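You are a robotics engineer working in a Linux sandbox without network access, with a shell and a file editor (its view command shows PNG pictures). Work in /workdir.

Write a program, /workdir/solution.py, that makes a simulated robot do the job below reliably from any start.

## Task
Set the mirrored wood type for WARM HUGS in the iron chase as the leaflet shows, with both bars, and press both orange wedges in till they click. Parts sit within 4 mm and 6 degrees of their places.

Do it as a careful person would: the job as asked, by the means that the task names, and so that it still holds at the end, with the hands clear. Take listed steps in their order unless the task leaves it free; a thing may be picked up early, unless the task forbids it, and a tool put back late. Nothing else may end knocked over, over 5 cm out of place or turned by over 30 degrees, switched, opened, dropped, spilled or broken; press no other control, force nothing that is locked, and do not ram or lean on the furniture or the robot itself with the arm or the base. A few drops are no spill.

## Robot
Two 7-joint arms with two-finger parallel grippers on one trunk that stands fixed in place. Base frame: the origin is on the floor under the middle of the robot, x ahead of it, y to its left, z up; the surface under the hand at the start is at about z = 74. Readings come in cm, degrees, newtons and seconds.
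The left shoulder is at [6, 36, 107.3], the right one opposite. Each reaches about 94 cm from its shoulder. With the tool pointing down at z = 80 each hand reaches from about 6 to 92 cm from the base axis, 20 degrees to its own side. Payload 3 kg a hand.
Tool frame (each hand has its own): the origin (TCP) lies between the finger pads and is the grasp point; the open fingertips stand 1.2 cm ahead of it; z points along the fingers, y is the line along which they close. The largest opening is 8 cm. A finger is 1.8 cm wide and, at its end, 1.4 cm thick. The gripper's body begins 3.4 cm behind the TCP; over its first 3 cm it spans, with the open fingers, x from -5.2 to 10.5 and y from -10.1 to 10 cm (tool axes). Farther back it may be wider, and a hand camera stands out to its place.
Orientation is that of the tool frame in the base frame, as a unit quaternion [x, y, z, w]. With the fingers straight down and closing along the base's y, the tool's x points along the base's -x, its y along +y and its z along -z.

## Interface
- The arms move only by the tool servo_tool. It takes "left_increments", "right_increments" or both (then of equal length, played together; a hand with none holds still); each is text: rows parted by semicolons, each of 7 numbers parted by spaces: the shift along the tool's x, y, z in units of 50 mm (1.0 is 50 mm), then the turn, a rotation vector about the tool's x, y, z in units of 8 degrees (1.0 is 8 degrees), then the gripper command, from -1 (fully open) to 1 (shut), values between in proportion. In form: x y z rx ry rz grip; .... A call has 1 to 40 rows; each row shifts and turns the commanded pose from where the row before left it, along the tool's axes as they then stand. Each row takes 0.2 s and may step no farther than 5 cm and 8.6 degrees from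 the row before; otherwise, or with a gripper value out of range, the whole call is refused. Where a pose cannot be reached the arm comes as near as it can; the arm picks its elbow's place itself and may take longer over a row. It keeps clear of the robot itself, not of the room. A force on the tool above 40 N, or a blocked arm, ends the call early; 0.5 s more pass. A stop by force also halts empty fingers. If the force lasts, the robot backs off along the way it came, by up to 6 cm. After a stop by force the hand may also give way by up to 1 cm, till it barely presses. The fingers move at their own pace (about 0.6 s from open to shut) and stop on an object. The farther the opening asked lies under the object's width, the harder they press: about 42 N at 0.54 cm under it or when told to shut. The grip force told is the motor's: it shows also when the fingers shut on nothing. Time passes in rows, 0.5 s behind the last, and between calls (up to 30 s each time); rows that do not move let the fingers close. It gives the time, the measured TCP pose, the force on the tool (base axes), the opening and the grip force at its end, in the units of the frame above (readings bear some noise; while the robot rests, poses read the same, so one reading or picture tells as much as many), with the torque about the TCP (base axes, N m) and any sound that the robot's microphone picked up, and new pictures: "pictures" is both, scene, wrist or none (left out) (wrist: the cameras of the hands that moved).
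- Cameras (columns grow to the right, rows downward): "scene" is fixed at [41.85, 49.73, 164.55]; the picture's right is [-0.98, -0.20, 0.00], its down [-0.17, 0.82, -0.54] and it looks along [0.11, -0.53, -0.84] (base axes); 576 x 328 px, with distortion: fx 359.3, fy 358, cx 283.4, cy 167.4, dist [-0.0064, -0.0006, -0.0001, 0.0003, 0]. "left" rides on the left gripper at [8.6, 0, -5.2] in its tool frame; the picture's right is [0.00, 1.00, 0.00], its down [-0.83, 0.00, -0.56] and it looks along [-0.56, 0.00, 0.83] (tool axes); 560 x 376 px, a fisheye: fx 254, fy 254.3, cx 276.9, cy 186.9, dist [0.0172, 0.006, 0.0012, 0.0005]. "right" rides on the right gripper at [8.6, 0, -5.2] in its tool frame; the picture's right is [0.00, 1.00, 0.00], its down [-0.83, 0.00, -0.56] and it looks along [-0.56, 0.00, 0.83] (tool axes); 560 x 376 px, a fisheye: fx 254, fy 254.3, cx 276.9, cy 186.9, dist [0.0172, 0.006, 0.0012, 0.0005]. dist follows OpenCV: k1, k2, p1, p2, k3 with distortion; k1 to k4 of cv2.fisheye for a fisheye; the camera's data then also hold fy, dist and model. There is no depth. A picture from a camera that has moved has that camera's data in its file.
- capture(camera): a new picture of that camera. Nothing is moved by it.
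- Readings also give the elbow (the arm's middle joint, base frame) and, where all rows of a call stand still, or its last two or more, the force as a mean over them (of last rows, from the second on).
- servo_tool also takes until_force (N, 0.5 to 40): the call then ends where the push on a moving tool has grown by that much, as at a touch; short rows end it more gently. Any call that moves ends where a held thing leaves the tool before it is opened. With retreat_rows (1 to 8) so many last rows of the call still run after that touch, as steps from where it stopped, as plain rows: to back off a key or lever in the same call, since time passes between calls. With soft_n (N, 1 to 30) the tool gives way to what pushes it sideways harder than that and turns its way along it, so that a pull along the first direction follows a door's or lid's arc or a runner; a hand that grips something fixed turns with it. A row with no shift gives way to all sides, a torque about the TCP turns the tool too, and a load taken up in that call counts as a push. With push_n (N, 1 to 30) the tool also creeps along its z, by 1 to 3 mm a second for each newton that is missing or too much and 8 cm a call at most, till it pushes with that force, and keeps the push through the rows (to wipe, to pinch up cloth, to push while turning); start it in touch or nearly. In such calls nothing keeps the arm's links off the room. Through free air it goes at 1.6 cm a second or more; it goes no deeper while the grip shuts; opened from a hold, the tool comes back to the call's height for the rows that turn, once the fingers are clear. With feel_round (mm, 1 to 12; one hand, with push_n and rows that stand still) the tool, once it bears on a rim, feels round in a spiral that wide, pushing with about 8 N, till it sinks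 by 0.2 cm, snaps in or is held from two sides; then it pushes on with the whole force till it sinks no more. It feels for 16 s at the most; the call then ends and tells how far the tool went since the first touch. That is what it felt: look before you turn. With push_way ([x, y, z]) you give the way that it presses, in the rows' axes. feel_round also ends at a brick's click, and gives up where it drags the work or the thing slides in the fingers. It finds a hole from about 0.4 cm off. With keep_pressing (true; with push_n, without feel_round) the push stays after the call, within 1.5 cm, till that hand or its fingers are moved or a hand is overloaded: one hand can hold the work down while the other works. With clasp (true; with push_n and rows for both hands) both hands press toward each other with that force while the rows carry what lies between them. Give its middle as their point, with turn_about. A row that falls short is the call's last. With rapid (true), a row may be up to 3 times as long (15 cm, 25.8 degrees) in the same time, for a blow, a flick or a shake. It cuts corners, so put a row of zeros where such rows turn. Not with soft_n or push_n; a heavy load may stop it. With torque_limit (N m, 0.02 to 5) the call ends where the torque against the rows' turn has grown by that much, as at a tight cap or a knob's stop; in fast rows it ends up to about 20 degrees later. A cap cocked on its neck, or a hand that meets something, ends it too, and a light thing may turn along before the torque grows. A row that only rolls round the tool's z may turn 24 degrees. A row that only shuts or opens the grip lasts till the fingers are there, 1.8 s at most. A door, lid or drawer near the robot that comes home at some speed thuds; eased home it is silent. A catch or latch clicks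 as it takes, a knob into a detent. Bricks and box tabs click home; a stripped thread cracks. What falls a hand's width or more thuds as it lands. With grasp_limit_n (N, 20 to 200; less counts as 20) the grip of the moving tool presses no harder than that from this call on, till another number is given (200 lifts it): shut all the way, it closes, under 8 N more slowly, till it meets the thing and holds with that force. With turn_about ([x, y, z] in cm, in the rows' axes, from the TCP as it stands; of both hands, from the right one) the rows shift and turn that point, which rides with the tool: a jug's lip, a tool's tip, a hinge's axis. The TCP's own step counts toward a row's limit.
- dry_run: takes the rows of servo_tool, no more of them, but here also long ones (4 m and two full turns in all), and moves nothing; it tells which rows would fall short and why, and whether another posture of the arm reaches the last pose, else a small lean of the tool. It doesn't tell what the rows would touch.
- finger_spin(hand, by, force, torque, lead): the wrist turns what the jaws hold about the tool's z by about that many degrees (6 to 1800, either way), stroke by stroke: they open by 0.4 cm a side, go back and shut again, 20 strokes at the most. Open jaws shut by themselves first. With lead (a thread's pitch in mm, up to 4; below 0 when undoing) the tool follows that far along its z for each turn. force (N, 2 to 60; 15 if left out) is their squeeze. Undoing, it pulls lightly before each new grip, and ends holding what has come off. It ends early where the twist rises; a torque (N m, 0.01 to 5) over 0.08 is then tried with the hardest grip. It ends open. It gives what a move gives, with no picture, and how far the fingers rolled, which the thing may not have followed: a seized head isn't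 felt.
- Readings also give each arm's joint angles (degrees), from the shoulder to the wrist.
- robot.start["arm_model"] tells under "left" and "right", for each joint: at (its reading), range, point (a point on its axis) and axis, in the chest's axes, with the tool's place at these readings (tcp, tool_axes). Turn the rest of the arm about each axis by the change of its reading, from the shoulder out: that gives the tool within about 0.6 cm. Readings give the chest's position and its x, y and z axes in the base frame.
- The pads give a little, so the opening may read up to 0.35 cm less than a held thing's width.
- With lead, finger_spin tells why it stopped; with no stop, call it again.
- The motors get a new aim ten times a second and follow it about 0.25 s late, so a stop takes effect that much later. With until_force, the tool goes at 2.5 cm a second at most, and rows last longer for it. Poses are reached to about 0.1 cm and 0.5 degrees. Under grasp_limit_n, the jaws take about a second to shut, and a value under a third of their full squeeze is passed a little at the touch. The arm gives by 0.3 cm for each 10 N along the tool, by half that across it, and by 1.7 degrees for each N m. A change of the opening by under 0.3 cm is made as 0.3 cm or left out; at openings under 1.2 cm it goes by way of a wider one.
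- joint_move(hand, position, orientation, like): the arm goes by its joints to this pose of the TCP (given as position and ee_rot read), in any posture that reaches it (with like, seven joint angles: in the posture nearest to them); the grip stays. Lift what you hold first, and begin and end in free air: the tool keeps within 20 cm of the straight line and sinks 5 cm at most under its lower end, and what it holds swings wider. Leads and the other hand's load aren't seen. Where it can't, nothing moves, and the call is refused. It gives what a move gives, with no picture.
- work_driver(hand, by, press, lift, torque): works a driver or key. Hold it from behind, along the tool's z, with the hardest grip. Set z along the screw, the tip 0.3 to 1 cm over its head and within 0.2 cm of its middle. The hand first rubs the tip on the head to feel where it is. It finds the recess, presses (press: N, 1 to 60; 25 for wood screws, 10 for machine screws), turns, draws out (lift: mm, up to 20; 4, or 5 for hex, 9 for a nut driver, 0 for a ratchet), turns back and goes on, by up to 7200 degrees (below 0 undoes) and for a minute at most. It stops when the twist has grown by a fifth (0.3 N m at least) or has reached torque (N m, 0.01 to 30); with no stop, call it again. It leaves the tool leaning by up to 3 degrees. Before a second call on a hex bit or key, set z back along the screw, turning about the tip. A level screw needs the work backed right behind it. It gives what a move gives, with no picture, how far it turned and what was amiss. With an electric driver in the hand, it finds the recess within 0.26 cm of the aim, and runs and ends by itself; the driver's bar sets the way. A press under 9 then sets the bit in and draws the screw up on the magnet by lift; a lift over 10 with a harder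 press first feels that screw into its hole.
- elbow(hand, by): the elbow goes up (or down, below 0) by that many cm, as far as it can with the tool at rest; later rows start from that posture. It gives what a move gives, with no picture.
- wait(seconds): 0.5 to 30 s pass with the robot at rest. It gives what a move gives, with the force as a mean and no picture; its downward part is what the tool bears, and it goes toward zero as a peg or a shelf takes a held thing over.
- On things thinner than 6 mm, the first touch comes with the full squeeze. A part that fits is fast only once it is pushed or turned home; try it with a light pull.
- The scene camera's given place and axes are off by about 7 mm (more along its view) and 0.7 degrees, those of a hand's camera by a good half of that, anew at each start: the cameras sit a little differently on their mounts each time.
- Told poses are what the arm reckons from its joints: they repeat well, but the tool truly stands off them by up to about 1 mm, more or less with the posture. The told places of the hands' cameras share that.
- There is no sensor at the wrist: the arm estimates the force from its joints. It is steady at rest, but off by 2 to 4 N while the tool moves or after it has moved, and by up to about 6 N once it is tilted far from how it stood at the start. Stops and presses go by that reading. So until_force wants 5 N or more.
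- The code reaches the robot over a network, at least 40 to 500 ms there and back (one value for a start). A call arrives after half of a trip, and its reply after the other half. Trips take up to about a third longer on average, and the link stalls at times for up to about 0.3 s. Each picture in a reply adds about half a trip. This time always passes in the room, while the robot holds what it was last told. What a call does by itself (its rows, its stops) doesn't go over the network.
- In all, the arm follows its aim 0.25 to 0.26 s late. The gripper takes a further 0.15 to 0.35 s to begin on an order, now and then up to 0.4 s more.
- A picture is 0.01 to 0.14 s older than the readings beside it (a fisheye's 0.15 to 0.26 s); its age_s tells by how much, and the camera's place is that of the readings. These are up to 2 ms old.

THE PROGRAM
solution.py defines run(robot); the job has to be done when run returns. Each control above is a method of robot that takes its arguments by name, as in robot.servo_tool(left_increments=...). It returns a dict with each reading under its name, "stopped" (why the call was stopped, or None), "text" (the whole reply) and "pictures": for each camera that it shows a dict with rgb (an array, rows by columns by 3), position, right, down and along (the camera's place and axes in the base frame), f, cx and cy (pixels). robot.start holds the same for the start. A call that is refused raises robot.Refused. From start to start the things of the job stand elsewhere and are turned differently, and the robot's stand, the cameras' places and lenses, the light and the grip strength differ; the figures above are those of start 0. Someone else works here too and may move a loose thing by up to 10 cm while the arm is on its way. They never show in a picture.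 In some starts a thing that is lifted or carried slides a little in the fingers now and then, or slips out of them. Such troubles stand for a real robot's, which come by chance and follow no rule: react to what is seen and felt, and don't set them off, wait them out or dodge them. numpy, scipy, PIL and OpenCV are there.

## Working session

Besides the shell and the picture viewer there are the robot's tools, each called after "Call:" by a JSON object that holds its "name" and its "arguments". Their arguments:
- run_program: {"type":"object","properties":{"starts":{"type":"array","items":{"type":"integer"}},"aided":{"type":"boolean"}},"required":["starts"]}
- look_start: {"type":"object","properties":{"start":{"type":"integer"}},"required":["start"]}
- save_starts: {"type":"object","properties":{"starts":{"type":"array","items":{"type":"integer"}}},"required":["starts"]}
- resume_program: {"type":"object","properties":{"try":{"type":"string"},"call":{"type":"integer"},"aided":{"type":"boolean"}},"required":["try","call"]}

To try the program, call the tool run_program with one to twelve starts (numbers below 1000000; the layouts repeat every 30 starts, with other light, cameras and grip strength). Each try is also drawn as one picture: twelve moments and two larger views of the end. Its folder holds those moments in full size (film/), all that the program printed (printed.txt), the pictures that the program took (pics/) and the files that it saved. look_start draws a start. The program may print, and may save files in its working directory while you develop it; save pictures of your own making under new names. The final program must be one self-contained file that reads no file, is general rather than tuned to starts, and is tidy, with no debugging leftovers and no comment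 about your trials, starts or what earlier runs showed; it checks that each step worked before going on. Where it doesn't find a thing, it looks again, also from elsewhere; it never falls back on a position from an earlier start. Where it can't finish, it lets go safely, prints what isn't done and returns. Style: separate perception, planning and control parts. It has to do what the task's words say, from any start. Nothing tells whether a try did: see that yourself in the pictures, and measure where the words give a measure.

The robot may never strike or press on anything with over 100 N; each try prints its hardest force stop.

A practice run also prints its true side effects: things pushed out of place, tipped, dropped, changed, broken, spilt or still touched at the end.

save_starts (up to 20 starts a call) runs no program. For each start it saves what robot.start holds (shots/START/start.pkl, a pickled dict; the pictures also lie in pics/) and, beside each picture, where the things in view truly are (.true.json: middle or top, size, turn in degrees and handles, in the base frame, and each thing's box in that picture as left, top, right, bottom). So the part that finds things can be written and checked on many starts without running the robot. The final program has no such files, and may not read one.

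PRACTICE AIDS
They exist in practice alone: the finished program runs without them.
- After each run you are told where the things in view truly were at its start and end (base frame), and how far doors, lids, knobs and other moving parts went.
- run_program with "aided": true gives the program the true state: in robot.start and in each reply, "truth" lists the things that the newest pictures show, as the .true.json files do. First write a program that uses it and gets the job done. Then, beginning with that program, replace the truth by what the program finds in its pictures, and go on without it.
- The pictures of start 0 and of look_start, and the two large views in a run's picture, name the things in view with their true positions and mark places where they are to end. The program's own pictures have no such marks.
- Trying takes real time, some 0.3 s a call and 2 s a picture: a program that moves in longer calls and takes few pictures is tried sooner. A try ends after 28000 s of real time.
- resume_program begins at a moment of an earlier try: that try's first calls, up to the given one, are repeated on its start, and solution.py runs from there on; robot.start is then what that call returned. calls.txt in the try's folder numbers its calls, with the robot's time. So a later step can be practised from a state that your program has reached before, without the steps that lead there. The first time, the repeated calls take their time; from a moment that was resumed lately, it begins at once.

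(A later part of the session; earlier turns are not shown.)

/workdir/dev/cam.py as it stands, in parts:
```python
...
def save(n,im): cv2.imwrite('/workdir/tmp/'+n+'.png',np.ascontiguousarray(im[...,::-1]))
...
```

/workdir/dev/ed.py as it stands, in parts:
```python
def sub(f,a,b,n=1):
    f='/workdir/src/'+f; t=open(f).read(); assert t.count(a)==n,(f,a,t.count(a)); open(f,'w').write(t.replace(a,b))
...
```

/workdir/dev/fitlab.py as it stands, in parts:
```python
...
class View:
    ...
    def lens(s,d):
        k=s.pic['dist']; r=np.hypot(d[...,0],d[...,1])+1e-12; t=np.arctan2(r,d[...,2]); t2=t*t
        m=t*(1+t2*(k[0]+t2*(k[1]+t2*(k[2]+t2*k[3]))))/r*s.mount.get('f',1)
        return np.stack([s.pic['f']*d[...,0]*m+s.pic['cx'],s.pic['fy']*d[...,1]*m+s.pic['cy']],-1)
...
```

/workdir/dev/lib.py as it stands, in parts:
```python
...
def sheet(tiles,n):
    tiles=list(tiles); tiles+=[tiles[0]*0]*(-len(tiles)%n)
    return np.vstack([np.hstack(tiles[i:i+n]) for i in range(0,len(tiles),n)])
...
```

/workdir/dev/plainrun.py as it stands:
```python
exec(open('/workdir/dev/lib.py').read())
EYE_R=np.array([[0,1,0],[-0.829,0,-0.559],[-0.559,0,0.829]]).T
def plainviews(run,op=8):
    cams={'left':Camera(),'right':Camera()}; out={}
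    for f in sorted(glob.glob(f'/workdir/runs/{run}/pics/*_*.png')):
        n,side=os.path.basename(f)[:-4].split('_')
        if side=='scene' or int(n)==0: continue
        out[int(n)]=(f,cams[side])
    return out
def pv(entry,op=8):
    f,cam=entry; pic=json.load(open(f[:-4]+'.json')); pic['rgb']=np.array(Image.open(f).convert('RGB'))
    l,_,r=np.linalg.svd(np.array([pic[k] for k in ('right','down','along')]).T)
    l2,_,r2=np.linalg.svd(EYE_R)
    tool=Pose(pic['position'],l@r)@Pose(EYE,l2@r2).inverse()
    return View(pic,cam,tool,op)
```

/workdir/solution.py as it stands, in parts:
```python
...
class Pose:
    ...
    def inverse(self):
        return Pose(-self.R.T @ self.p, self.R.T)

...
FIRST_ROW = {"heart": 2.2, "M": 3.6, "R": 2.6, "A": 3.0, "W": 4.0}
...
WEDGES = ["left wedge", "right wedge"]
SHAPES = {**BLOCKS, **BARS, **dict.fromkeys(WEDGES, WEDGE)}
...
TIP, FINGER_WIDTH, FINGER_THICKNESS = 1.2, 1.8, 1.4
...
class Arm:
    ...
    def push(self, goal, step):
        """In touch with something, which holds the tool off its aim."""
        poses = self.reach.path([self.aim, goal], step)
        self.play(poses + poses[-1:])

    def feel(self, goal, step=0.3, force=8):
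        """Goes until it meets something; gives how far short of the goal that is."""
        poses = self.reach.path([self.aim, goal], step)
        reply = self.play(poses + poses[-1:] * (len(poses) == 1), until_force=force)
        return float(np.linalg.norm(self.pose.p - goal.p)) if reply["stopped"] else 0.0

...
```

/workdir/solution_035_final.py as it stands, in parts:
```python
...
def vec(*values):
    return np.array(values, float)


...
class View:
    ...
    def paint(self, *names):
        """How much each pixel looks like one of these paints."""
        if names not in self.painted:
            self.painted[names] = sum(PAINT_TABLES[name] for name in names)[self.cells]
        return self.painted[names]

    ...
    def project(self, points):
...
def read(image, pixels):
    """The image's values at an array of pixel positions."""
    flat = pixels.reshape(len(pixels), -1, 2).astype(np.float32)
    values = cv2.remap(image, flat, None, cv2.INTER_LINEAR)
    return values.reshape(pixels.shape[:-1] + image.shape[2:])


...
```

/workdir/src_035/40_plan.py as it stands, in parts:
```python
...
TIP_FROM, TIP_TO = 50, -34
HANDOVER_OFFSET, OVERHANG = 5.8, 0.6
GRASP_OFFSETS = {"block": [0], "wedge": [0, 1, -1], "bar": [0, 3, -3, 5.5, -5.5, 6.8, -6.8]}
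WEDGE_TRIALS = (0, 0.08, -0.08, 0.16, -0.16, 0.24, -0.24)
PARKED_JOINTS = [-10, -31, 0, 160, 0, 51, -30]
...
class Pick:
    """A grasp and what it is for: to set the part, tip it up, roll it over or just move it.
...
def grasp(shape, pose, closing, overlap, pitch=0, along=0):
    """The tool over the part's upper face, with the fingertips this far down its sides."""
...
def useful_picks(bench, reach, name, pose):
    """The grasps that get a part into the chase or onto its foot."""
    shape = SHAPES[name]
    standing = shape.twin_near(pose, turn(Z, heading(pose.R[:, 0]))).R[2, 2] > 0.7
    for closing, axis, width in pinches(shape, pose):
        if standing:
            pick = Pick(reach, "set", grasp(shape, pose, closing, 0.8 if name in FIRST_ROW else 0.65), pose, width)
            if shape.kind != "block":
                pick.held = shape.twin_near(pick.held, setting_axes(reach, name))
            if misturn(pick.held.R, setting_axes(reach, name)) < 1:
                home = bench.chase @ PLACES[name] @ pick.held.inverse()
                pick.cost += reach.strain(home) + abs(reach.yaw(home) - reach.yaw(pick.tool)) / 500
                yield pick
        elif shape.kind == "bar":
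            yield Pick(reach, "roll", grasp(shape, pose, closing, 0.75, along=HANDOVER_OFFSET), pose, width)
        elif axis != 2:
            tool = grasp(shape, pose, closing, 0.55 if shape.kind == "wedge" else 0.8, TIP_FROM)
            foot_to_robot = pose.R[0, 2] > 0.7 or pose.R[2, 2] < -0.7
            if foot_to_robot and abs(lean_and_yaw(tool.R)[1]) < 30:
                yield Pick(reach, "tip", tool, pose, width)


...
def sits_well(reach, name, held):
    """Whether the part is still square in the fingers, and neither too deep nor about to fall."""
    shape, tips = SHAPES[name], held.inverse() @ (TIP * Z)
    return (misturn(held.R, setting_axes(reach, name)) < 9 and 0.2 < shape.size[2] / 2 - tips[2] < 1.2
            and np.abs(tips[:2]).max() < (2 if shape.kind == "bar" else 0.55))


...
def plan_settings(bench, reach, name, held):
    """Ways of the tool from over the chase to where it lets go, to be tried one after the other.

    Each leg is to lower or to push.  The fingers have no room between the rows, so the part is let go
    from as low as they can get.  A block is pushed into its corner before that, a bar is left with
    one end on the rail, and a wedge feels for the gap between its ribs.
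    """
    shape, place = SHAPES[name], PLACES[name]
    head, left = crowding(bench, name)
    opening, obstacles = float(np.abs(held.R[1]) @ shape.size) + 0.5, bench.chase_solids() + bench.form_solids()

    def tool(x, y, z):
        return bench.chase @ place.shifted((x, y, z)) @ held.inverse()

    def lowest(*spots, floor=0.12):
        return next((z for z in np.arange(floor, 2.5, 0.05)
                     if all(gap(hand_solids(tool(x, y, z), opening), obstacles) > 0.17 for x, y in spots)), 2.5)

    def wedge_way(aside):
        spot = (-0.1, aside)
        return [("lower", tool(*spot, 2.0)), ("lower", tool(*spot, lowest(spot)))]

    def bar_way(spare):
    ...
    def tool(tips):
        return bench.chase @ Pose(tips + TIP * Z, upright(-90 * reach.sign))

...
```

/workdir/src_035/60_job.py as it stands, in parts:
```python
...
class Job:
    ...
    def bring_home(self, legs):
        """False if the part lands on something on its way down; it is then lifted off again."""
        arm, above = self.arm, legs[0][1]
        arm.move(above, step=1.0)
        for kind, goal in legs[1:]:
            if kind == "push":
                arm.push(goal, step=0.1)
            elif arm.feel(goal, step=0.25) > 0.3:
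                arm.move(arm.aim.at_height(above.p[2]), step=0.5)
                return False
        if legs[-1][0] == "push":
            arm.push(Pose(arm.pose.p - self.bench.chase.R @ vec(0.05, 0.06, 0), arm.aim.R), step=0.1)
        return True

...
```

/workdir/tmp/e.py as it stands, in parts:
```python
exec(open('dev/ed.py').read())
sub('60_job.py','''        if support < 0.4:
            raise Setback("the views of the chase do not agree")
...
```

```bash
cd /workdir && cat > tmp/t2.py <<'EOF'
exec(open('/workdir/dev/plainrun.py').read())
E=plainviews('035_start3004'); ids=sorted(E)
V={n:pv(E[n]) for n in ids[:26]}
tiles=[]
for n,p in ((5,(44.5,10,76)),(72,(44.5,10,76)),(59,(44.5,10,76)),(59,(55,-29,76)),(62,(55,-29,76)),(530,(55,-29,76)),(561,(55,-29,76)),(635,(55,-29,76)),(639,(55,-29,76)),(11,(55,-29,76))):
    v=V.get(n) or pv(E[n]); p=vec(*p); c=v.project(p).astype(int)
    r=30; sl=(slice(max(0,c[1]-r),max(0,c[1]-r)+2*r),slice(max(0,c[0]-r),max(0,c[0]-r)+2*r))
    rgb=v.lens['rgb'][sl]; m=(rgb[...,0].astype(int)-rgb[...,2]>70)&(rgb[...,0].astype(int)-rgb[...,1]>25)
    top=rgb[m]; top=top[top[:,0]>=np.percentile(top[:,0],55)] if len(top) else top
    print(n,c,v.camera.cast,np.median(top,0) if len(top) else None, np.log((np.median(top,0)+4)[[0,2]]/(np.median(top,0)[1]+4))-v.camera.cast if len(top) else None)
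    pm=np.stack([v.paint('orange')[sl],v.paint('wood')[sl],v.paint('brown')[sl]],-1)*255
    tiles.append(cv2.resize(np.vstack([rgb,pm.astype(np.uint8)]),None,fx=2.5,fy=2.5,interpolation=cv2.INTER_NEAREST))
save('a',sheet(tiles,10))
EOF
python tmp/t2.py
```

```text
5 [178 152] [-0.01 -0.01] [214. 134.  80.] [ 0.47 -0.49]
72 [225 158] [-0.01 -0.01] [221. 139.  85.] [ 0.46 -0.47]
59 [442 160] [ 0.05 -0.02] [196.  110.5  59. ] [ 0.51 -0.57]
59 [127 229] [ 0.05 -0.02] [245.  190.5 139. ] [ 0.2  -0.28]
62 [290 234] [ 0.05 -0.02] [243. 203. 156.] [ 0.13 -0.23]
530 [98 53] [ 0.05 -0.02] [255. 184. 117.] [ 0.27 -0.42]
561 [292 234] [ 0.05 -0.02] [253. 209. 160.] [ 0.14 -0.24]
635 [428  38] [ 0.05 -0.03] [240. 144.  68.] [ 0.45 -0.69]
639 [300 190] [ 0.05 -0.03] [255. 171.  95.] [ 0.34 -0.54]
11 [227 216] [ 0.05 -0.03] [243. 199. 149.] [ 0.14 -0.26]
```

View /workdir/tmp/a.png

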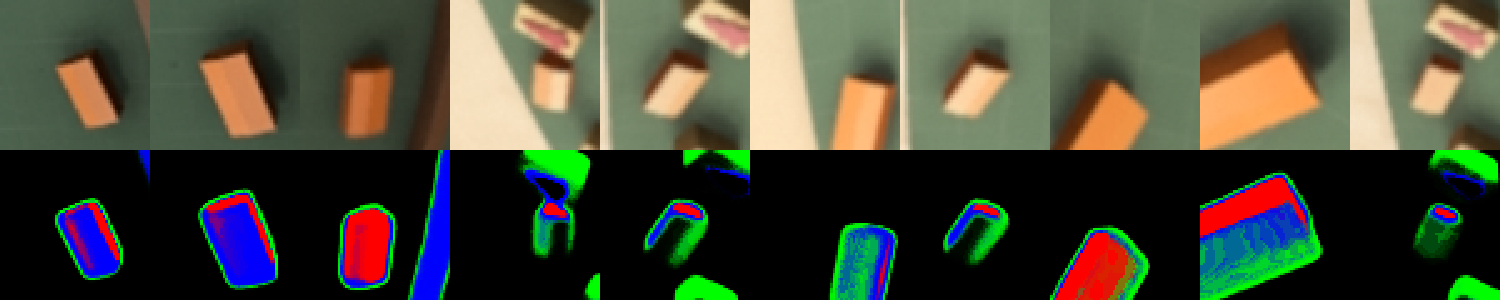

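```bash
cd /workdir && cat dev/ed.py && cat > tmp/e1.py <<'EOF'
exec(open('/workdir/dev/ed.py').read())
sub('40_plan.py','''HANDOVER_OFFSET, OVERHANG = 5.8, 0.6
''','''HANDOVER_OFFSET, OVERHANG = 5.8, 0.6
WEDGE_OFFSET = 0.35  # a wedge is held off its middle, so that the fingers get down behind the foot stick
''')
sub('40_plan.py','''            pick = Pick(reach, "set", grasp(shape, pose, closing, 0.8 if name in FIRST_ROW else 0.65), pose, width)
''','''            tool = grasp(shape, pose, closing, 0.8 if name in FIRST_ROW else 0.65, along=WEDGE_OFFSET * (name in WEDGES))
            pick = Pick(reach, "set", tool, pose, width)
''')
sub('40_plan.py','''    shape, tips = SHAPES[name], held.inverse() @ (TIP * Z)
''','''    shape, tips = SHAPES[name], held.inverse() @ (TIP * Z - WEDGE_OFFSET * (name in WEDGES) * X)
''')
sub('40_plan.py','''    Each leg is to lower or to push.  The fingers have no room between the rows, so the part is let go
    from as low as they can get.  A block is pushed into its corner before that, a bar is left with
    one end on the rail, and a wedge feels for the gap between its ribs.
''','''    Each leg is to lower, to push or to settle on what is there.  The fingers have no room between the
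    rows, so the part is let go from as low as they can get.  A block is pushed into its corner before
    that, a bar is left with one end on the rail, and a wedge feels for the gap between its ribs.
''')
sub('40_plan.py','''        spot = (-0.1, aside)
        return [("lower", tool(*spot, 2.0)), ("lower", tool(*spot, lowest(spot)))]
''','''        spot = (-0.02 - head / 2, aside)
        drop = lowest(spot)
        return [("lower", tool(*spot, 2.0)), ("lower", tool(*spot, max(drop, 0.5))), ("settle", tool(*spot, drop))]
''')
sub('60_job.py','''                arm.push(goal, step=0.1)
            elif arm.feel(goal, step=0.25) > 0.3:
''','''                arm.push(goal, step=0.1)
            elif kind == "settle":
                arm.feel(goal, step=0.06, force=6)
            elif arm.feel(goal, step=0.25) > 0.3:
''')
EOF
python tmp/e1.py && python dev/build.py && grep -n "WEDGE_OFFSET" solution.py | cut -c1-170
```

```text
def sub(f,a,b,n=1):
    f='/workdir/src/'+f; t=open(f).read(); assert t.count(a)==n,(f,a,t.count(a)); open(f,'w').write(t.replace(a,b))
def between(f,a,b,new):
    f='/workdir/src/'+f; t=open(f).read(); assert t.count(a)==1,(f,a,t.count(a)); i=t.index(a); j=t.index(b,i+len(a)) if b else len(t); open(f,'w').write(t[:i]+new+t[j:])
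2378 lines
1313:WEDGE_OFFSET = 0.35  # a wedge is held off its middle, so that the fingers get down behind the foot stick
1502:            tool = grasp(shape, pose, closing, 0.8 if name in FIRST_ROW else 0.65, along=WEDGE_OFFSET * (name in WEDGES))
1610:    shape, tips = SHAPES[name], held.inverse() @ (TIP * Z - WEDGE_OFFSET * (name in WEDGES) * X)
```

Call:
{"name": "run_program", "arguments": {"starts": [3020,3004,4009,4010,4012,4014,4015,4016], "aided": true}}

```text
start 3020: the program ran to its end; ended at 935 s after 544 calls; force stops 0; side effects: none; picture: runs/038_start3020/film.png
truly, at the start (base frame, cm): letter w block middle [67.8, -22.1, 75.8], turned 49.0 degrees; letter a block middle [58.9, 37.6, 75.8], turned -17.0 degrees; letter r block middle [52.1, 24.7, 75.8], turned 129.0 degrees; letter m block middle [46.8, 34.9, 75.8], turned 85.0 degrees; heart block middle [62.1, -4.6, 75.8], turned -41.0 degrees; brown reglet bar middle [34.8, 27.5, 75.4], turned 56.0 degrees; fir block middle [43.9, -22.1, 75.8], turned 101.0 degrees; letter h block middle [39.9, 39.5, 75.8], turned 165.0 degrees; letter u block middle [70.2, -16.4, 75.5], turned 71.0 degrees; letter g block middle [68.9, 33.1, 75.6], turned 3.0 degrees; letter s block middle [56.2, -16.0, 75.8], turned -13.0 degrees; snowflake block middle [46.1, 26.7, 75.8], turned -44.0 degrees; blue foot stick middle [39.3, -8.0, 75.4], turned -23.0 degrees; orange quoin wedge middle [44.5, 6.0, 75.3], turned -73.0 degrees; orange quoin wedge middle [34.9, 11.7, 75.3], turned -6.0 degrees; iron chase middle [55.3, 8.0, 75.4], turned -90.0 degrees
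truly, at the end (base frame, cm): letter w block middle [59.4, 2.4, 76.2], turned -90.0 degrees; letter a block middle [59.4, 6.0, 76.2], turned -90.0 degrees; letter r block middle [59.4, 8.8, 76.2], turned -90.0 degrees; letter m block middle [59.4, 11.9, 76.2], turned -90.0 degrees; heart block middle [59.4, 14.8, 76.2], turned -90.0 degrees; brown reglet bar middle [57.0, 8.0, 75.8], turned 90.0 degrees; fir block middle [54.6, 1.3, 76.2], turned -90.0 degrees; letter h block middle [54.6, 3.9, 76.2], turned -90.0 degrees; letter u block middle [54.6, 6.6, 76.2], turned -90.0 degrees; letter g block middle [54.6, 9.2, 76.2], turned -90.0 degrees; letter s block middle [54.6, 11.6, 76.2], turned -90.0 degrees; snowflake block middle [54.6, 14.3, 76.2], turned -90.0 degrees; blue foot stick middle [52.2, 8.1, 75.8], turned -90.0 degrees; orange quoin wedge middle [50.8, 3.9, 76.0], turned 90.0 degrees; orange quoin wedge middle [50.8, 12.3, 76.0], turned 91.0 degrees; green project board middle [50.8, 8.0, 74.3], turned -90.0 degrees
The form is set and locked.

start 3004: the program ran to its end; ended at 1060 s after 706 calls; force stops 0; side effects: none; picture: runs/038_start3004/film.png
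truly, at the start (base frame, cm): letter w block middle [74.6, -29.0, 75.6], turned 139.0 degrees; letter a block middle [76.2, 31.5, 75.2], turned 100.0 degrees; letter r block middle [60.1, -20.5, 75.8], turned 88.0 degrees; letter m block middle [49.5, 35.3, 75.8], turned 26.0 degrees; heart block middle [71.9, 14.9, 75.8], turned -22.0 degrees; brown reglet bar middle [43.4, 14.9, 75.4], turned -170.0 degrees; fir block middle [51.3, -27.2, 75.8], turned 146.0 degrees; letter h block middle [64.3, 39.5, 75.7], turned -17.0 degrees; letter u block middle [70.0, -12.5, 75.8], turned -174.0 degrees; letter g block middle [64.5, 28.6, 75.8], turned 114.0 degrees; letter s block middle [62.1, -27.2, 75.8], turned -37.0 degrees; snowflake block middle [42.0, 24.5, 75.8], turned 147.0 degrees; blue foot stick middle [41.4, -19.1, 75.4], turned -102.0 degrees; orange quoin wedge middle [45.6, 10.5, 75.3], turned -165.0 degrees; orange quoin wedge middle [56.4, -29.3, 75.3], turned -25.0 degrees; iron chase middle [60.3, 3.0, 75.4], turned -90.0 degrees
truly, at the end (base frame, cm): letter w block middle [64.2, -2.6, 76.2], turned -90.0 degrees; letter a block middle [64.2, 0.9, 76.2], turned -90.0 degrees; letter r block middle [64.2, 3.7, 76.2], turned -90.0 degrees; letter m block middle [64.1, 6.8, 76.2], turned -90.0 degrees; heart block middle [64.1, 9.7, 76.2], turned -90.0 degrees; brown reglet bar middle [61.8, 3.1, 75.8], turned -90.0 degrees; fir block middle [59.4, -3.6, 76.2], turned -90.0 degrees; letter h block middle [59.4, -1.1, 76.2], turned -90.0 degrees; letter u block middle [59.4, 1.6, 76.2], turned -90.0 degrees; letter g block middle [59.3, 4.2, 76.2], turned -90.0 degrees; letter s block middle [59.3, 6.6, 76.2], turned -90.0 degrees; snowflake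 block middle [59.3, 9.2, 76.2], turned -90.0 degrees; blue foot stick middle [56.9, 3.0, 75.8], turned -90.0 degrees; orange quoin wedge middle [55.5, 7.2, 76.0], turned 90.0 degrees; orange quoin wedge middle [55.5, -1.2, 76.0], turned 91.0 degrees
foot stick: stopped in row 3 (right hand): the held thing left the tool; the commanded pose is now the measured one
right wedge: the right wedge is not to be seen
right wedge: stopped in row 4 (right hand): the held thing left the tool; the commanded pose is now the measured one
right wedge: stopped in row 6 (right hand): the held thing left the tool; the commanded pose is now the measured one
The form is set and locked.

start 4009: the program ran to its end; ended at 1001 s after 533 calls; force stops 0; side effects: none; picture: runs/038_start4009/film.png
truly, at the start (base frame, cm): letter w block middle [73.1, -19.3, 75.8], turned -62.0 degrees; letter a block middle [67.9, 34.8, 75.8], turned -78.0 degrees; letter r block middle [61.7, -31.1, 75.8], turned 34.0 degrees; letter m block middle [58.5, 24.4, 75.8], turned 53.0 degrees; heart block middle [76.9, 3.7, 75.8], turned 156.0 degrees; brown reglet bar middle [48.1, 15.3, 75.4], turned 112.0 degrees; fir block middle [46.6, -13.8, 75.8], turned 62.0 degrees; letter h block middle [47.6, 32.4, 75.8], turned -171.0 degrees; letter u block middle [87.4, -22.5, 75.2], turned 140.0 degrees; letter g block middle [72.6, 21.5, 75.8], turned 36.0 degrees; letter s block middle [74.7, -13.8, 75.8], turned -96.0 degrees; snowflake block middle [61.0, 18.3, 75.8], turned -161.0 degrees; blue foot stick middle [48.9, -4.2, 75.4], turned 50.0 degrees; orange quoin wedge middle [57.8, 30.4, 75.3], turned -55.0 degrees; orange quoin wedge middle [55.2, -26.1, 75.3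], turned 90.0 degrees; green project board middle [60.8, 3.0, 74.3], turned -90.0 degrees
truly, at the end (base frame, cm): letter w block middle [69.2, -2.7, 76.2], turned -90.0 degrees; letter a block middle [69.2, 0.9, 76.2], turned -90.0 degrees; letter r block middle [69.2, 3.7, 76.2], turned -90.0 degrees; letter m block middle [69.2, 6.8, 76.2], turned -90.0 degrees; heart block middle [69.2, 9.7, 76.2], turned -90.0 degrees; brown reglet bar middle [66.8, 3.0, 75.8], turned 90.0 degrees; fir block middle [64.4, -3.7, 76.2], turned -90.0 degrees; letter h block middle [64.4, -1.2, 76.2], turned -90.0 degrees; letter u block middle [64.4, 1.5, 76.2], turned -90.0 degrees; letter g block middle [64.4, 4.1, 76.2], turned -90.0 degrees; letter s block middle [64.4, 6.5, 76.2], turned -90.0 degrees; snowflake block middle [64.4, 9.2, 76.2], turned -90.0 degrees; blue foot stick middle [62.0, 2.9, 75.8], turned 90.0 degrees; orange quoin wedge middle [60.6, 7.2, 76.0], turned 90.0 degrees; orange quoin wedge middle [60.6, -1.2, 76.0], turned 90.0 degrees
left wedge: the left wedge is not at its place yet
The form is set and locked.

start 4010: the program ran to its end; ended at 958 s after 556 calls; force stops 0; side effects: none; picture: runs/038_start4010/film.png
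truly, at the start (base frame, cm): letter w block middle [67.8, -22.1, 75.8], turned 49.0 degrees; letter a block middle [58.9, 37.6, 75.8], turned -17.0 degrees; letter r block middle [52.1, 24.7, 75.8], turned 129.0 degrees; letter m block middle [46.8, 34.9, 75.8], turned 85.0 degrees; heart block middle [62.1, -4.6, 75.8], turned -41.0 degrees; brown reglet bar middle [34.8, 27.5, 75.4], turned 56.0 degrees; fir block middle [43.9, -22.1, 75.8], turned 101.0 degrees; letter h block middle [39.9, 39.5, 75.8], turned 165.0 degrees; letter u block middle [70.2, -16.4, 75.5], turned 71.0 degrees; letter g block middle [68.9, 33.1, 75.6], turned 3.0 degrees; letter s block middle [56.2, -16.0, 75.8], turned -13.0 degrees; snowflake block middle [46.1, 26.7, 75.8], turned -44.0 degrees; blue foot stick middle [39.3, -8.0, 75.4], turned -23.0 degrees; orange quoin wedge middle [44.5, 6.0, 75.3], turned -73.0 degrees; orange quoin wedge middle [34.9, 11.7, 75.3], turned -6.0 degrees; iron chase middle [55.3, 8.0, 75.4], turned -90.0 degrees
truly, at the end (base frame, cm): letter w block middle [59.2, 2.4, 76.2], turned -90.0 degrees; letter a block middle [59.2, 5.9, 76.2], turned -90.0 degrees; letter r block middle [59.2, 8.8, 76.2], turned -90.0 degrees; letter m block middle [59.2, 11.9, 76.2], turned -90.0 degrees; heart block middle [59.2, 14.8, 76.2], turned -90.0 degrees; brown reglet bar middle [56.8, 8.1, 75.8], turned 90.0 degrees; fir block middle [54.4, 1.4, 76.2], turned -90.0 degrees; letter h block middle [54.4, 3.9, 76.2], turned -90.0 degrees; letter u block middle [54.4, 6.6, 76.2], turned -90.0 degrees; letter g block middle [54.4, 9.2, 76.2], turned -90.0 degrees; letter s block middle [54.4, 11.6, 76.2], turned -90.0 degrees; snowflake block middle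 [54.4, 14.3, 76.2], turned -90.0 degrees; blue foot stick middle [52.0, 8.1, 75.8], turned -90.0 degrees; orange quoin wedge middle [50.6, 3.9, 76.0], turned 90.0 degrees; orange quoin wedge middle [50.6, 12.3, 76.0], turned 90.0 degrees; green project board middle [50.8, 8.0, 74.3], turned -90.0 degrees
The form is set and locked.

start 4012: the program ran to its end; ended at 1009 s after 650 calls; force stops 0; side effects: none; picture: runs/038_start4012/film.png
truly, at the start (base frame, cm): letter w block middle [78.0, -24.7, 75.8], turned -91.0 degrees; letter a block middle [84.4, 35.2, 75.5], turned -93.0 degrees; letter r block middle [61.4, -23.6, 75.8], turned 9.0 degrees; letter m block middle [59.3, 33.4, 75.8], turned -77.0 degrees; heart block middle [78.3, 40.8, 75.8], turned -33.0 degrees; brown reglet bar middle [54.5, 13.9, 75.4], turned 95.0 degrees; fir block middle [66.3, -5.8, 75.8], turned 106.0 degrees; letter h block middle [61.2, 42.9, 75.8], turned -180.0 degrees; letter u block middle [87.2, -22.6, 75.2], turned 154.0 degrees; letter g block middle [77.2, 26.7, 75.8], turned -104.0 degrees; letter s block middle [74.7, -8.2, 75.8], turned 95.0 degrees; snowflake block middle [49.6, 18.1, 75.8], turned -141.0 degrees; blue foot stick middle [50.8, -15.4, 75.4], turned -84.0 degrees; orange quoin wedge middle [66.0, 45.2, 75.0], turned 151.0 degrees; orange quoin wedge middle [55.6, -15.3, 75.3], turned -130.0 degrees; green project board middle [65.8, 8.0, 74.3], turned -90.0 degrees
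truly, at the end (base frame, cm): letter w block middle [74.3, 2.4, 76.2], turned -90.0 degrees; letter a block middle [74.3, 5.9, 76.2], turned -90.0 degrees; letter r block middle [74.3, 8.7, 76.2], turned -90.0 degrees; letter m block middle [74.3, 11.8, 76.2], turned -90.0 degrees; heart block middle [74.3, 14.7, 76.2], turned -90.0 degrees; brown reglet bar middle [71.9, 8.1, 75.8], turned 90.0 degrees; fir block middle [69.5, 1.3, 76.2], turned -90.0 degrees; letter h block middle [69.5, 3.9, 76.2], turned -90.0 degrees; letter u block middle [69.5, 6.6, 76.2], turned -90.0 degrees; letter g block middle [69.5, 9.2, 76.2], turned -90.0 degrees; letter s block middle [69.5, 11.6, 76.2], turned -90.0 degrees; snowflake block middle [69.5, 14.2, 76.2], turned -90.0 degrees; blue foot stick middle [67.1, 8.1, 75.8], turned -90.0 degrees; orange quoin wedge middle [65.6, 12.2, 76.0], turned 90.0 degrees; orange quoin wedge middle [65.7, 3.8, 76.0], turned 88.0 degrees
R: stopped in row 5 (left hand): the held thing left the tool; the commanded pose is now the measured one
W: stopped in row 5 (left hand): the held thing left the tool; the commanded pose is now the measured one
reglet: stopped in row 3 (left hand): the held thing left the tool; the commanded pose is now the measured one
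The form is set and locked.

start 4014: the program ran to its end; ended at 1737 s after 1290 calls; force stops 0; side effects: none; picture: runs/038_start4014/film.png
truly, at the start (base frame, cm): letter w block middle [62.2, -20.7, 75.8], turned -34.0 degrees; letter a block middle [57.8, 41.1, 75.8], turned 21.0 degrees; letter r block middle [55.5, -26.3, 75.8], turned 101.0 degrees; letter m block middle [43.0, 32.3, 75.8], turned 106.0 degrees; heart block middle [53.6, 35.6, 75.8], turned -57.0 degrees; brown reglet bar middle [33.8, 12.8, 75.4], turned 98.0 degrees; fir block middle [35.1, -2.8, 75.8], turned -93.0 degrees; letter h block middle [36.6, 39.4, 75.8], turned 110.0 degrees; letter u block middle [55.4, -9.2, 75.8], turned -135.0 degrees; letter g block middle [61.1, 30.9, 75.8], turned -65.0 degrees; letter s block middle [61.0, 5.3, 75.8], turned -173.0 degrees; snowflake block middle [29.0, 6.9, 75.8], turned -172.0 degrees; blue foot stick middle [41.2, -27.4, 75.4], turned -28.0 degrees; orange quoin wedge middle [47.9, 43.1, 75.3], turned 64.0 degrees; orange quoin wedge middle [34.9, -14.8, 75.3], turned -65.0 degrees; letterpress leaflet middle [77.3, 10.1, 87.3], turned -84.0 degrees
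truly, at the end (base frame, cm): letter w block middle [54.5, 2.4, 76.2], turned -91.0 degrees; letter a block middle [54.6, 5.9, 76.2], turned -91.0 degrees; letter r block middle [54.6, 8.7, 76.2], turned -91.0 degrees; letter m block middle [54.6, 11.8, 76.2], turned -91.0 degrees; heart block middle [54.7, 14.7, 76.2], turned -91.0 degrees; brown reglet bar middle [52.2, 8.1, 75.8], turned 89.0 degrees; fir block middle [49.7, 1.3, 76.2], turned -91.0 degrees; letter h block middle [49.8, 3.9, 76.2], turned -91.0 degrees; letter u block middle [49.8, 6.6, 76.2], turned -91.0 degrees; letter g block middle [49.8, 9.2, 76.2], turned -91.0 degrees; letter s block middle [49.8, 11.6, 76.2], turned -91.0 degrees; snowflake block middle [49.9, 14.2, 76.2], turned -91.0 degrees; blue foot stick middle [47.4, 8.0, 75.8], turned -91.0 degrees; orange quoin wedge middle [46.0, 12.3, 76.0], turned 90.0 degrees; orange quoin wedge middle [39.8, 8.2, 75.6], turned 90.0 degrees; green project board middle [45.9, 8.0, 74.3], turned -90.0 degrees
left wedge: the left wedge is not at its place yet
left wedge: the fingers missed the left wedge
left wedge: the left wedge does not go in
left wedge: the left wedge does not go in
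left wedge: the left wedge does not go in
left wedge: the left wedge does not go in
left wedge: the left wedge does not go in
left wedge: the left wedge does not go in
left wedge: the left wedge does not go in
left wedge: the left wedge sits badly in the fingers
left wedge: the left wedge does not go in
Stopped: the left wedge could not be set
Not done: the left wedge is not set; the right wedge is not set; the wedges have not both clicked

start 4015: the program ran to its end; ended at 1208 s after 641 calls; force stops 1, the hardest at 40 N; side effects: none; picture: runs/038_start4015/film.png
truly, at the start (base frame, cm): letter w block middle [72.2, -27.1, 75.8], turned -163.0 degrees; letter a block middle [66.7, 35.8, 75.8], turned 65.0 degrees; letter r block middle [40.5, -17.5, 75.8], turned 50.0 degrees; letter m block middle [55.2, 37.8, 75.8], turned 19.0 degrees; heart block middle [66.2, 22.0, 75.8], turned 97.0 degrees; brown reglet bar middle [36.3, 22.4, 74.6], turned 84.0 degrees; fir block middle [60.4, -11.8, 75.8], turned -154.0 degrees; letter h block middle [52.0, 17.4, 75.8], turned 42.0 degrees; letter u block middle [71.1, -11.2, 75.8], turned 61.0 degrees; letter g block middle [68.7, 26.1, 75.8], turned -84.0 degrees; letter s block middle [65.3, -17.7, 75.8], turned 86.0 degrees; snowflake block middle [48.7, 37.0, 75.8], turned 130.0 degrees; blue foot stick middle [42.5, 8.8, 75.4], turned 91.0 degrees; orange quoin wedge middle [45.2, 30.1, 75.3], turned -169.0 degrees; orange quoin wedge middle [49.4, -13.1, 75.3], turned -73.0 degrees; green project board middle [55.8, 3.0, 74.3], turned -90.0 degrees
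truly, at the end (base frame, cm): letter w block middle [64.2, -2.7, 76.2], turned -90.0 degrees; letter a block middle [64.2, 0.9, 76.2], turned -90.0 degrees; letter r block middle [64.2, 3.7, 76.2], turned -90.0 degrees; letter m block middle [64.2, 6.8, 76.2], turned -90.0 degrees; heart block middle [64.2, 9.7, 76.2], turned -90.0 degrees; brown reglet bar middle [61.8, 3.0, 75.8], turned 90.0 degrees; fir block middle [59.4, -3.7, 76.2], turned -90.0 degrees; letter h block middle [59.4, -1.1, 76.2], turned -90.0 degrees; letter u block middle [59.4, 1.6, 76.2], turned -90.0 degrees; letter g block middle [59.4, 4.2, 76.2], turned -90.0 degrees; letter s block middle [59.4, 6.6, 76.2], turned 90.0 degrees; snowflake block middle [59.4, 9.2, 76.2], turned -90.0 degrees; blue foot stick middle [57.0, 3.1, 75.8], turned 90.0 degrees; orange quoin wedge middle [55.5, 7.2, 76.0], turned -89.0 degrees; orange quoin wedge middle [55.5, -1.2, 76.0], turned 89.0 degrees
reglet: stopped in row 1 (left hand): the force on the tool passed its limit at 40 N (the readings are from after the stop); the commanded pose is now the measured one
The form is set and locked.

start 4016: the program ran to its end; ended at 811 s after 530 calls; force stops 0; side effects: none; picture: runs/038_start4016/film.png
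truly, at the start (base frame, cm): letter w block middle [71.1, -10.5, 75.8], turned -63.0 degrees; letter a block middle [71.2, 31.9, 75.8], turned 86.0 degrees; letter r block middle [46.7, -36.0, 75.8], turned 87.0 degrees; letter m block middle [41.2, 26.8, 75.8], turned 108.0 degrees; heart block middle [66.3, 13.0, 75.8], turned -98.0 degrees; brown reglet bar middle [55.5, 24.2, 75.4], turned -31.0 degrees; fir block middle [56.5, -34.5, 75.8], turned 9.0 degrees; letter h block middle [40.8, 16.5, 75.8], turned -85.0 degrees; letter u block middle [65.4, -30.1, 75.8], turned 104.0 degrees; letter g block middle [84.1, 26.6, 75.2], turned -67.0 degrees; letter s block middle [70.1, -35.1, 75.8], turned -80.0 degrees; snowflake block middle [41.2, 5.3, 75.8], turned 105.0 degrees; blue foot stick middle [44.2, -10.8, 75.4], turned 6.0 degrees; orange quoin wedge middle [46.6, -5.0, 75.3], turned -71.0 degrees; orange quoin wedge middle [42.8, -17.4, 75.3], turned 147.0 degrees; green project board middle [55.8, -2.0, 74.3], turned -90.0 degrees
truly, at the end (base frame, cm): letter w block middle [64.2, -7.5, 76.2], turned -90.0 degrees; letter a block middle [64.2, -4.0, 76.2], turned -90.0 degrees; letter r block middle [64.2, -1.2, 76.2], turned -90.0 degrees; letter m block middle [64.2, 1.9, 76.2], turned -90.0 degrees; heart block middle [64.2, 4.8, 76.2], turned -90.0 degrees; brown reglet bar middle [61.8, -1.8, 75.8], turned -90.0 degrees; fir block middle [59.4, -8.6, 76.2], turned -90.0 degrees; letter h block middle [59.4, -6.1, 76.2], turned -90.0 degrees; letter u block middle [59.4, -3.4, 76.2], turned -90.0 degrees; letter g block middle [59.4, -0.8, 76.2], turned -90.0 degrees; letter s block middle [59.4, 1.6, 76.2], turned -90.0 degrees;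 snowflake block middle [59.4, 4.3, 76.2], turned -90.0 degrees; blue foot stick middle [57.0, -1.9, 75.8], turned 90.0 degrees; orange quoin wedge middle [55.5, 2.3, 76.0], turned 90.0 degrees; orange quoin wedge middle [55.6, -6.1, 76.0], turned 88.0 degrees
fir: stopped in row 4 (right hand): the held thing left the tool; the commanded pose is now the measured one
The form is set and locked.
```

```bash
cd /workdir && python dev/sum.py '038*'; grep -h -E " (SET|HOLD) .*wedge" runs/038_start{3020,3004,4009,4010,4012,4015,4016}/log.txt | cut -c1-140
```

```text
start3004 E43 J71 F14 heart M R~ R A W 2 reglet snow~ snow S G~ G U H~ H fir stick !595drop 2 stick@ stick leftw~ leftw^ leftw !859<not to be seen> 2 rightw~ rightw~ !932drop rightw~ !947drop rightw^ rightw P16 P14
start3020 E45 J83 F17 heart M R~ R A W~ W 2 reglet snow S G~ G U~ U H~ H fir 2 stick 2 leftw~ leftw^ leftw rightw~ rightw^ rightw P15 P18
start4009 E45 J64 F21 heart~ heart M R~ R A W reglet snow S G U~ U H fir~ fir 2 stick leftw~ leftw^ leftw !844<at its place yet> 2 rightw^ rightw P15 P22
start4010 E45 J106 F20 heart M R~ R A W~ W 2 reglet snow S G~ G U~ U H~ H fir 2 stick 2 leftw~ leftw^ leftw rightw~ rightw^ rightw P12 P21
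start4012 E45 J51 F13 heart M R~ R !206drop R~ R A~ A ? W~ W !369drop W reglet !411drop reglet@ reglet snow S~ S G U~ U H fir stick 2 leftw~ leftw^ leftw rightw~ rightw~ rightw^ rightw P12 P14
start4014 E64 J91 F25 heart M~ M R A W reglet snow S G U H~ H fir 2 stick 2 leftw^ leftw !687<at its place yet> leftw~ !709<missed the left wedge> leftw~ leftw^ 2 leftw !889<does not go in> leftw !997<does not go in> leftw !1106<does not go in> leftw !1217<does not go in> leftw !1324<does not go in> leftw !1433<does not go in> leftw !1542<does not go in> leftw !1615<badly in the fingers> leftw !1729<does not go in>
start4015 E39 J74 F14 heart~ heart M R~ R A W 2 reglet~ !388<now the measured one> ? 2 reglet@ reglet snow~ snow S G U~ U H fir stick leftw~ leftw^ leftw~ leftw~ leftw^ leftw rightw~ rightw^ rightw P14 P13
start4016 E38 J75 F15 heart M~ M R A W reglet snow~ snow S G~ G U H fir !529drop fir 2 stick leftw~ leftw^ leftw rightw~ rightw^ rightw P12 P16
 731.0 HOLD left wedge 0.74 [ 0.1   0.03 -0.02] [-0.13  0.79  0.14] vs truth [0.09 0.1  0.08] yaw -0.7 tilt 90/90
 753.1 HOLD left wedge 0.84 [-0.06  0.02  0.06] [ 0.17  2.42 -0.12] vs truth [-0.04  0.02 -0.09] yaw -0.1 tilt 92/90
 784.5 HOLD left wedge 0.68 [ 0.05  0.01 -0.03] [ 0.05  0.16 -0.04] vs truth [-0.05 -0.04  0.06] yaw 0.0 tilt 0/0
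 795.4 SET left wedge 0.80 [ 0.03 -0.03  0.04] [-0.15 -3.05  0.47] vs truth [ 0.12 -0.02 -0.12] yaw 0.0 tilt 3/0
 810.8 HOLD right wedge 0.90 [ 0.1   0.02 -0.05] [ 0.   -0.07  0.03] vs truth [0.1  0.06 0.02] yaw 0.0 tilt 90/90
 834.5 HOLD right wedge 0.86 [-0.07 -0.02  0.01] [-0.04  4.15  0.03] vs truth [ 0.05  0.09 -0.06] yaw -0.0 tilt 94/90
 865.0 HOLD right wedge 0.75 [ 0.01  0.03 -0.08] [ 0.05 -0.41 -0.05] vs truth [0.04 0.06 0.06] yaw 0.7 tilt 0/0
 876.1 SET right wedge 0.77 [ 0.09  0.11 -0.01] [ 0.14 -0.04 -0.18] vs truth [ 0.11  0.09 -0.14] yaw -0.2 tilt 0/0
 702.5 HOLD left wedge 0.93 [ 0.07  0.08 -0.09] [-0.05 -0.2   0.08] vs truth [0.04 0.09 0.12] yaw -0.4 tilt 90/90
 727.8 HOLD left wedge 0.85 [-0.02  0.01  0.03] [ 0.07  4.17 -0.07] vs truth [ 0.05 -0.02 -0.05] yaw 0.2 tilt 94/90
 755.7 HOLD left wedge 0.78 [ 0.05 -0.02 -0.09] [ 0.03 -0.72 -0.03] vs truth [ 0.01 -0.05  0.18] yaw 0.3 tilt 1/0
 771.9 SET left wedge 0.74 [ 0.08  0.07 -0.01] [-0.   -0.15 -0.76] vs truth [ 0.16  0.12 -0.08] yaw 0.4 tilt 0/0
 910.1 HOLD right wedge 0.81 [ 0.07 -0.02 -0.13] [-0.02 -0.67 -0.01] vs truth [ 0.01 -0.05  0.17] yaw -0.5 tilt 91/90
 945.7 HOLD right wedge 0.90 [-0.01  0.02 -0.04] [-0.01 -1.89  0.03] vs truth [ 0.07 -0.02  0.11] yaw -0.6 tilt 88/90
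 962.5 HOLD right wedge 0.85 [ 0.14 -0.02 -0.11] [-0.02 -0.37 -0.01] vs truth [0.05 0.05 0.25] yaw 0.2 tilt 90/90
 989.3 HOLD right wedge 0.70 [ 0.07 -0.01 -0.05] [-0.07 -0.87  0.09] vs truth [0.02 0.02 0.08] yaw 0.1 tilt 1/0
 998.1 SET right wedge 0.72 [0.11 0.13 0.03] [ 0.44 -4.74  1.35] vs truth [ 0.26  0.06 -0.04] yaw 0.1 tilt 5/0
 775.6 HOLD left wedge 0.86 [ 0.06  0.01 -0.08] [ 0.18 -0.6  -0.11] vs truth [ 0.11  0.13 -0.01] yaw -0.4 tilt 89/90
 801.1 HOLD left wedge 0.88 [ 0.11  0.03 -0.11] [ 0.01  1.08 -0.  ] vs truth [-0.03  0.12  0.14] yaw 0.1 tilt 91/90
 833.2 HOLD left wedge 0.75 [ 0.15  0.01 -0.14] [-0.06  0.15  0.03] vs truth [-0.06  0.11  0.02] yaw 0.4 tilt 1/1
 844.2 SET left wedge 0.65 [ 0.16 -0.02  0.14] [  0.81 -18.94   0.26] vs truth [ 0.24  0.12 -0.  ] yaw 0.6 tilt 19/0
 875.5 HOLD right wedge 0.85 [ 0.14  0.02 -0.18] [-0.04 -1.25  0.04] vs truth [ 0.01 -0.01  0.18] yaw -0.1 tilt 89/90
 907.2 HOLD right wedge 0.72 [ 0.05 -0.03 -0.06] [ 0.03  0.42 -0.  ] vs truth [-0.03 -0.02  0.05] yaw -0.0 tilt 1/0
 919.3 SET right wedge 0.81 [ 0.08 -0.05  0.06] [-0.76 -2.79 -0.34] vs truth [ 0.15 -0.11 -0.1 ] yaw -0.5 tilt 3/0
 748.6 HOLD left wedge 0.88 [0.04 0.02 0.03] [-0.18  0.9   0.12] vs truth [0.04 0.08 0.05] yaw -0.2 tilt 90/90
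 770.6 HOLD left wedge 0.80 [ 0.15 -0.01 -0.16] [  0.09 -11.08  -0.09] vs truth [ 0.04 -0.04  0.22] yaw 0.1 tilt 79/90
 801.1 HOLD left wedge 0.69 [ 0.    0.03 -0.03] [-0.07 -0.18  0.05] vs truth [-0.01  0.05  0.04] yaw -0.1 tilt 0/1
 819.5 SET left wedge 0.74 [0.03 0.03 0.  ] [ 0.05 -0.01  0.43] vs truth [ 0.23  0.1  -0.18] yaw 0.4 tilt 0/0
 834.1 HOLD right wedge 0.86 [ 0.15 -0.03 -0.1 ] [ 0.05  0.11 -0.07] vs truth [0.21 0.07 0.09] yaw 0.4 tilt 90/90
 859.2 HOLD right wedge 0.83 [ 0.17  0.   -0.13] [ 0.1   0.24 -0.1 ] vs truth [ 0.05 -0.03  0.26] yaw -0.1 tilt 90/90
 889.0 HOLD right wedge 0.72 [ 0.02  0.02 -0.07] [ 0.04 -0.34 -0.05] vs truth [-0.01 -0.01  0.13] yaw -0.1 tilt 0/0
 900.4 SET right wedge 0.80 [0.05 0.05 0.04] [ 0.46 -2.73  0.26] vs truth [ 0.2   0.07 -0.09] yaw 0.3 tilt 3/0
 807.7 HOLD left wedge 0.85 [ 0.04 -0.01  0.01] [ 0.2  -0.17 -0.16] vs truth [-0.05 -0.02  0.12] yaw 0.2 tilt 89/90
 827.4 HOLD left wedge 0.85 [-0.09 -0.    0.06] [-0.03  7.39  0.02] vs truth [ 0.04  0.01 -0.11] yaw -0.5 tilt 97/90
 849.0 HOLD left wedge 0.72 [ 0.08 -0.02 -0.11] [ 0.   -0.35  0.02] vs truth [-0.1   0.08  0.11] yaw -0.3 tilt 0/0
 858.8 SET left wedge 0.75 [ 0.1  -0.07 -0.02] [-0.02 -0.21 -0.03] vs truth [ 0.12  0.   -0.11] yaw 0.2 tilt 0/0
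 875.3 HOLD right wedge 0.82 [ 0.16 -0.02 -0.15] [-0.05  0.34  0.04] vs truth [ 0.07 -0.    0.15] yaw -0.3 tilt 90/90
 895.7 HOLD right wedge 0.92 [ 0.11 -0.05 -0.11] [-0.06 -0.33 -0.01] vs truth [-0.07 -0.04  0.14] yaw 0.0 tilt 90/90
 916.0 HOLD right wedge 0.82 [-0.11 -0.    0.12] [-0.    6.01 -0.05] vs truth [ 0.07  0.06 -0.19] yaw -0.6 tilt 96/90
 943.4 HOLD right wedge 0.70 [ 0.09  0.04 -0.09] [-0.03 -0.23 -0.02] vs truth [-0.12  0.02  0.11] yaw 0.3 tilt 0/0
 952.2 SET right wedge 0.75 [ 0.05  0.11 -0.01] [ 0.   -0.18 -1.86] vs truth [ 0.15  0.05 -0.1 ] yaw 0.3 tilt 0/0
 856.5 HOLD left wedge 0.90 [ 0.09 -0.03 -0.13] [-0.   -0.5  -0.05] vs truth [-0.13  0.03  0.  ] yaw 0.7 tilt 91/90
 886.0 HOLD left wedge 0.73 [-0.19 -0.02  0.2 ] [-0.12 10.12  0.09] vs truth [-0.09  0.09 -0.34] yaw -0.3 tilt 100/90
 919.3 HOLD left wedge 0.75 [ 0.14 -0.01 -0.21] [-0.16 -0.38  0.11] vs truth [0.07 0.1  0.08] yaw 0.8 tilt 90/90
 946.5 HOLD left wedge 0.90 [ 0.11 -0.04 -0.29] [-0.11 -0.25 -0.01] vs truth [-0.15 -0.01  0.11] yaw -0.4 tilt 90/90
 970.9 HOLD left wedge 0.91 [-0.06 -0.    0.08] [-0.06  7.64  0.05] vs truth [-0.03  0.07 -0.15] yaw -0.5 tilt 98/90
1004.1 HOLD left wedge 0.78 [ 0.05  0.01 -0.11] [-0.04 -0.66  0.02] vs truth [-0.08  0.02  0.  ] yaw 0.2 tilt 0/0
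1024.4 SET left wedge 0.75 [-0.27 -0.06  0.42] [ 0.76 -1.5   1.8 ] vs truth [-0.27  0.    0.27] yaw 0.8 tilt 2/0
1043.8 HOLD right wedge 0.90 [ 0.08  0.03 -0.06] [ 0.05 -0.72  0.04] vs truth [-0.11  0.09 -0.04] yaw 0.1 tilt 91/90
1075.0 HOLD right wedge 0.78 [-0.24  0.02  0.3 ] [ 0.01 10.49  0.  ] vs truth [-0.13  0.04 -0.43] yaw -0.3 tilt 100/90
1106.9 HOLD right wedge 0.72 [ 0.09 -0.04 -0.06] [-0.01 -0.55  0.05] vs truth [-0.11  0.1  -0.  ] yaw -0.0 tilt 1/0
1118.0 SET right wedge 0.78 [0.09 0.11 0.03] [ 0.25 -3.2  -0.3 ] vs truth [ 0.11  0.07 -0.18] yaw 0.6 tilt 3/0
 620.6 HOLD left wedge 0.89 [ 0.13  0.04 -0.12] [-0.07 -0.61  0.15] vs truth [-0.14 -0.06  0.12] yaw -0.3 tilt 90/90
 647.6 HOLD left wedge 0.84 [ 0.13  0.01 -0.15] [-0.01  1.23  0.02] vs truth [0.04 0.04 0.21] yaw 0.1 tilt 91/90
 674.9 HOLD left wedge 0.68 [ 0.01  0.05 -0.07] [-0.13 -0.58  0.08] vs truth [0.06 0.01 0.08] yaw 0.2 tilt 0/0
 684.5 SET left wedge 0.71 [ 0.04  0.09 -0.01] [-0.03 -0.09 -0.58] vs truth [ 0.13  0.03 -0.1 ] yaw -0.4 tilt 0/0
 699.4 HOLD right wedge 0.80 [ 0.09 -0.02 -0.11] [ 0.01  0.33 -0.05] vs truth [-0.08 -0.07  0.1 ] yaw 0.3 tilt 90/90
 718.8 HOLD right wedge 0.82 [ 0.03  0.   -0.02] [-0.08  4.85  0.04] vs truth [0.02 0.05 0.04] yaw -0.0 tilt 95/90
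 746.2 HOLD right wedge 0.71 [ 0.08  0.   -0.09] [-0.11 -1.06  0.11] vs truth [ 0.04 -0.05  0.08] yaw 0.2 tilt 1/0
 754.8 SET right wedge 0.76 [-0.08  0.08  0.26] [ 3.59 -2.96  0.46] vs truth [ 0.   -0.06  0.16] yaw 2.5 tilt 5/0
```

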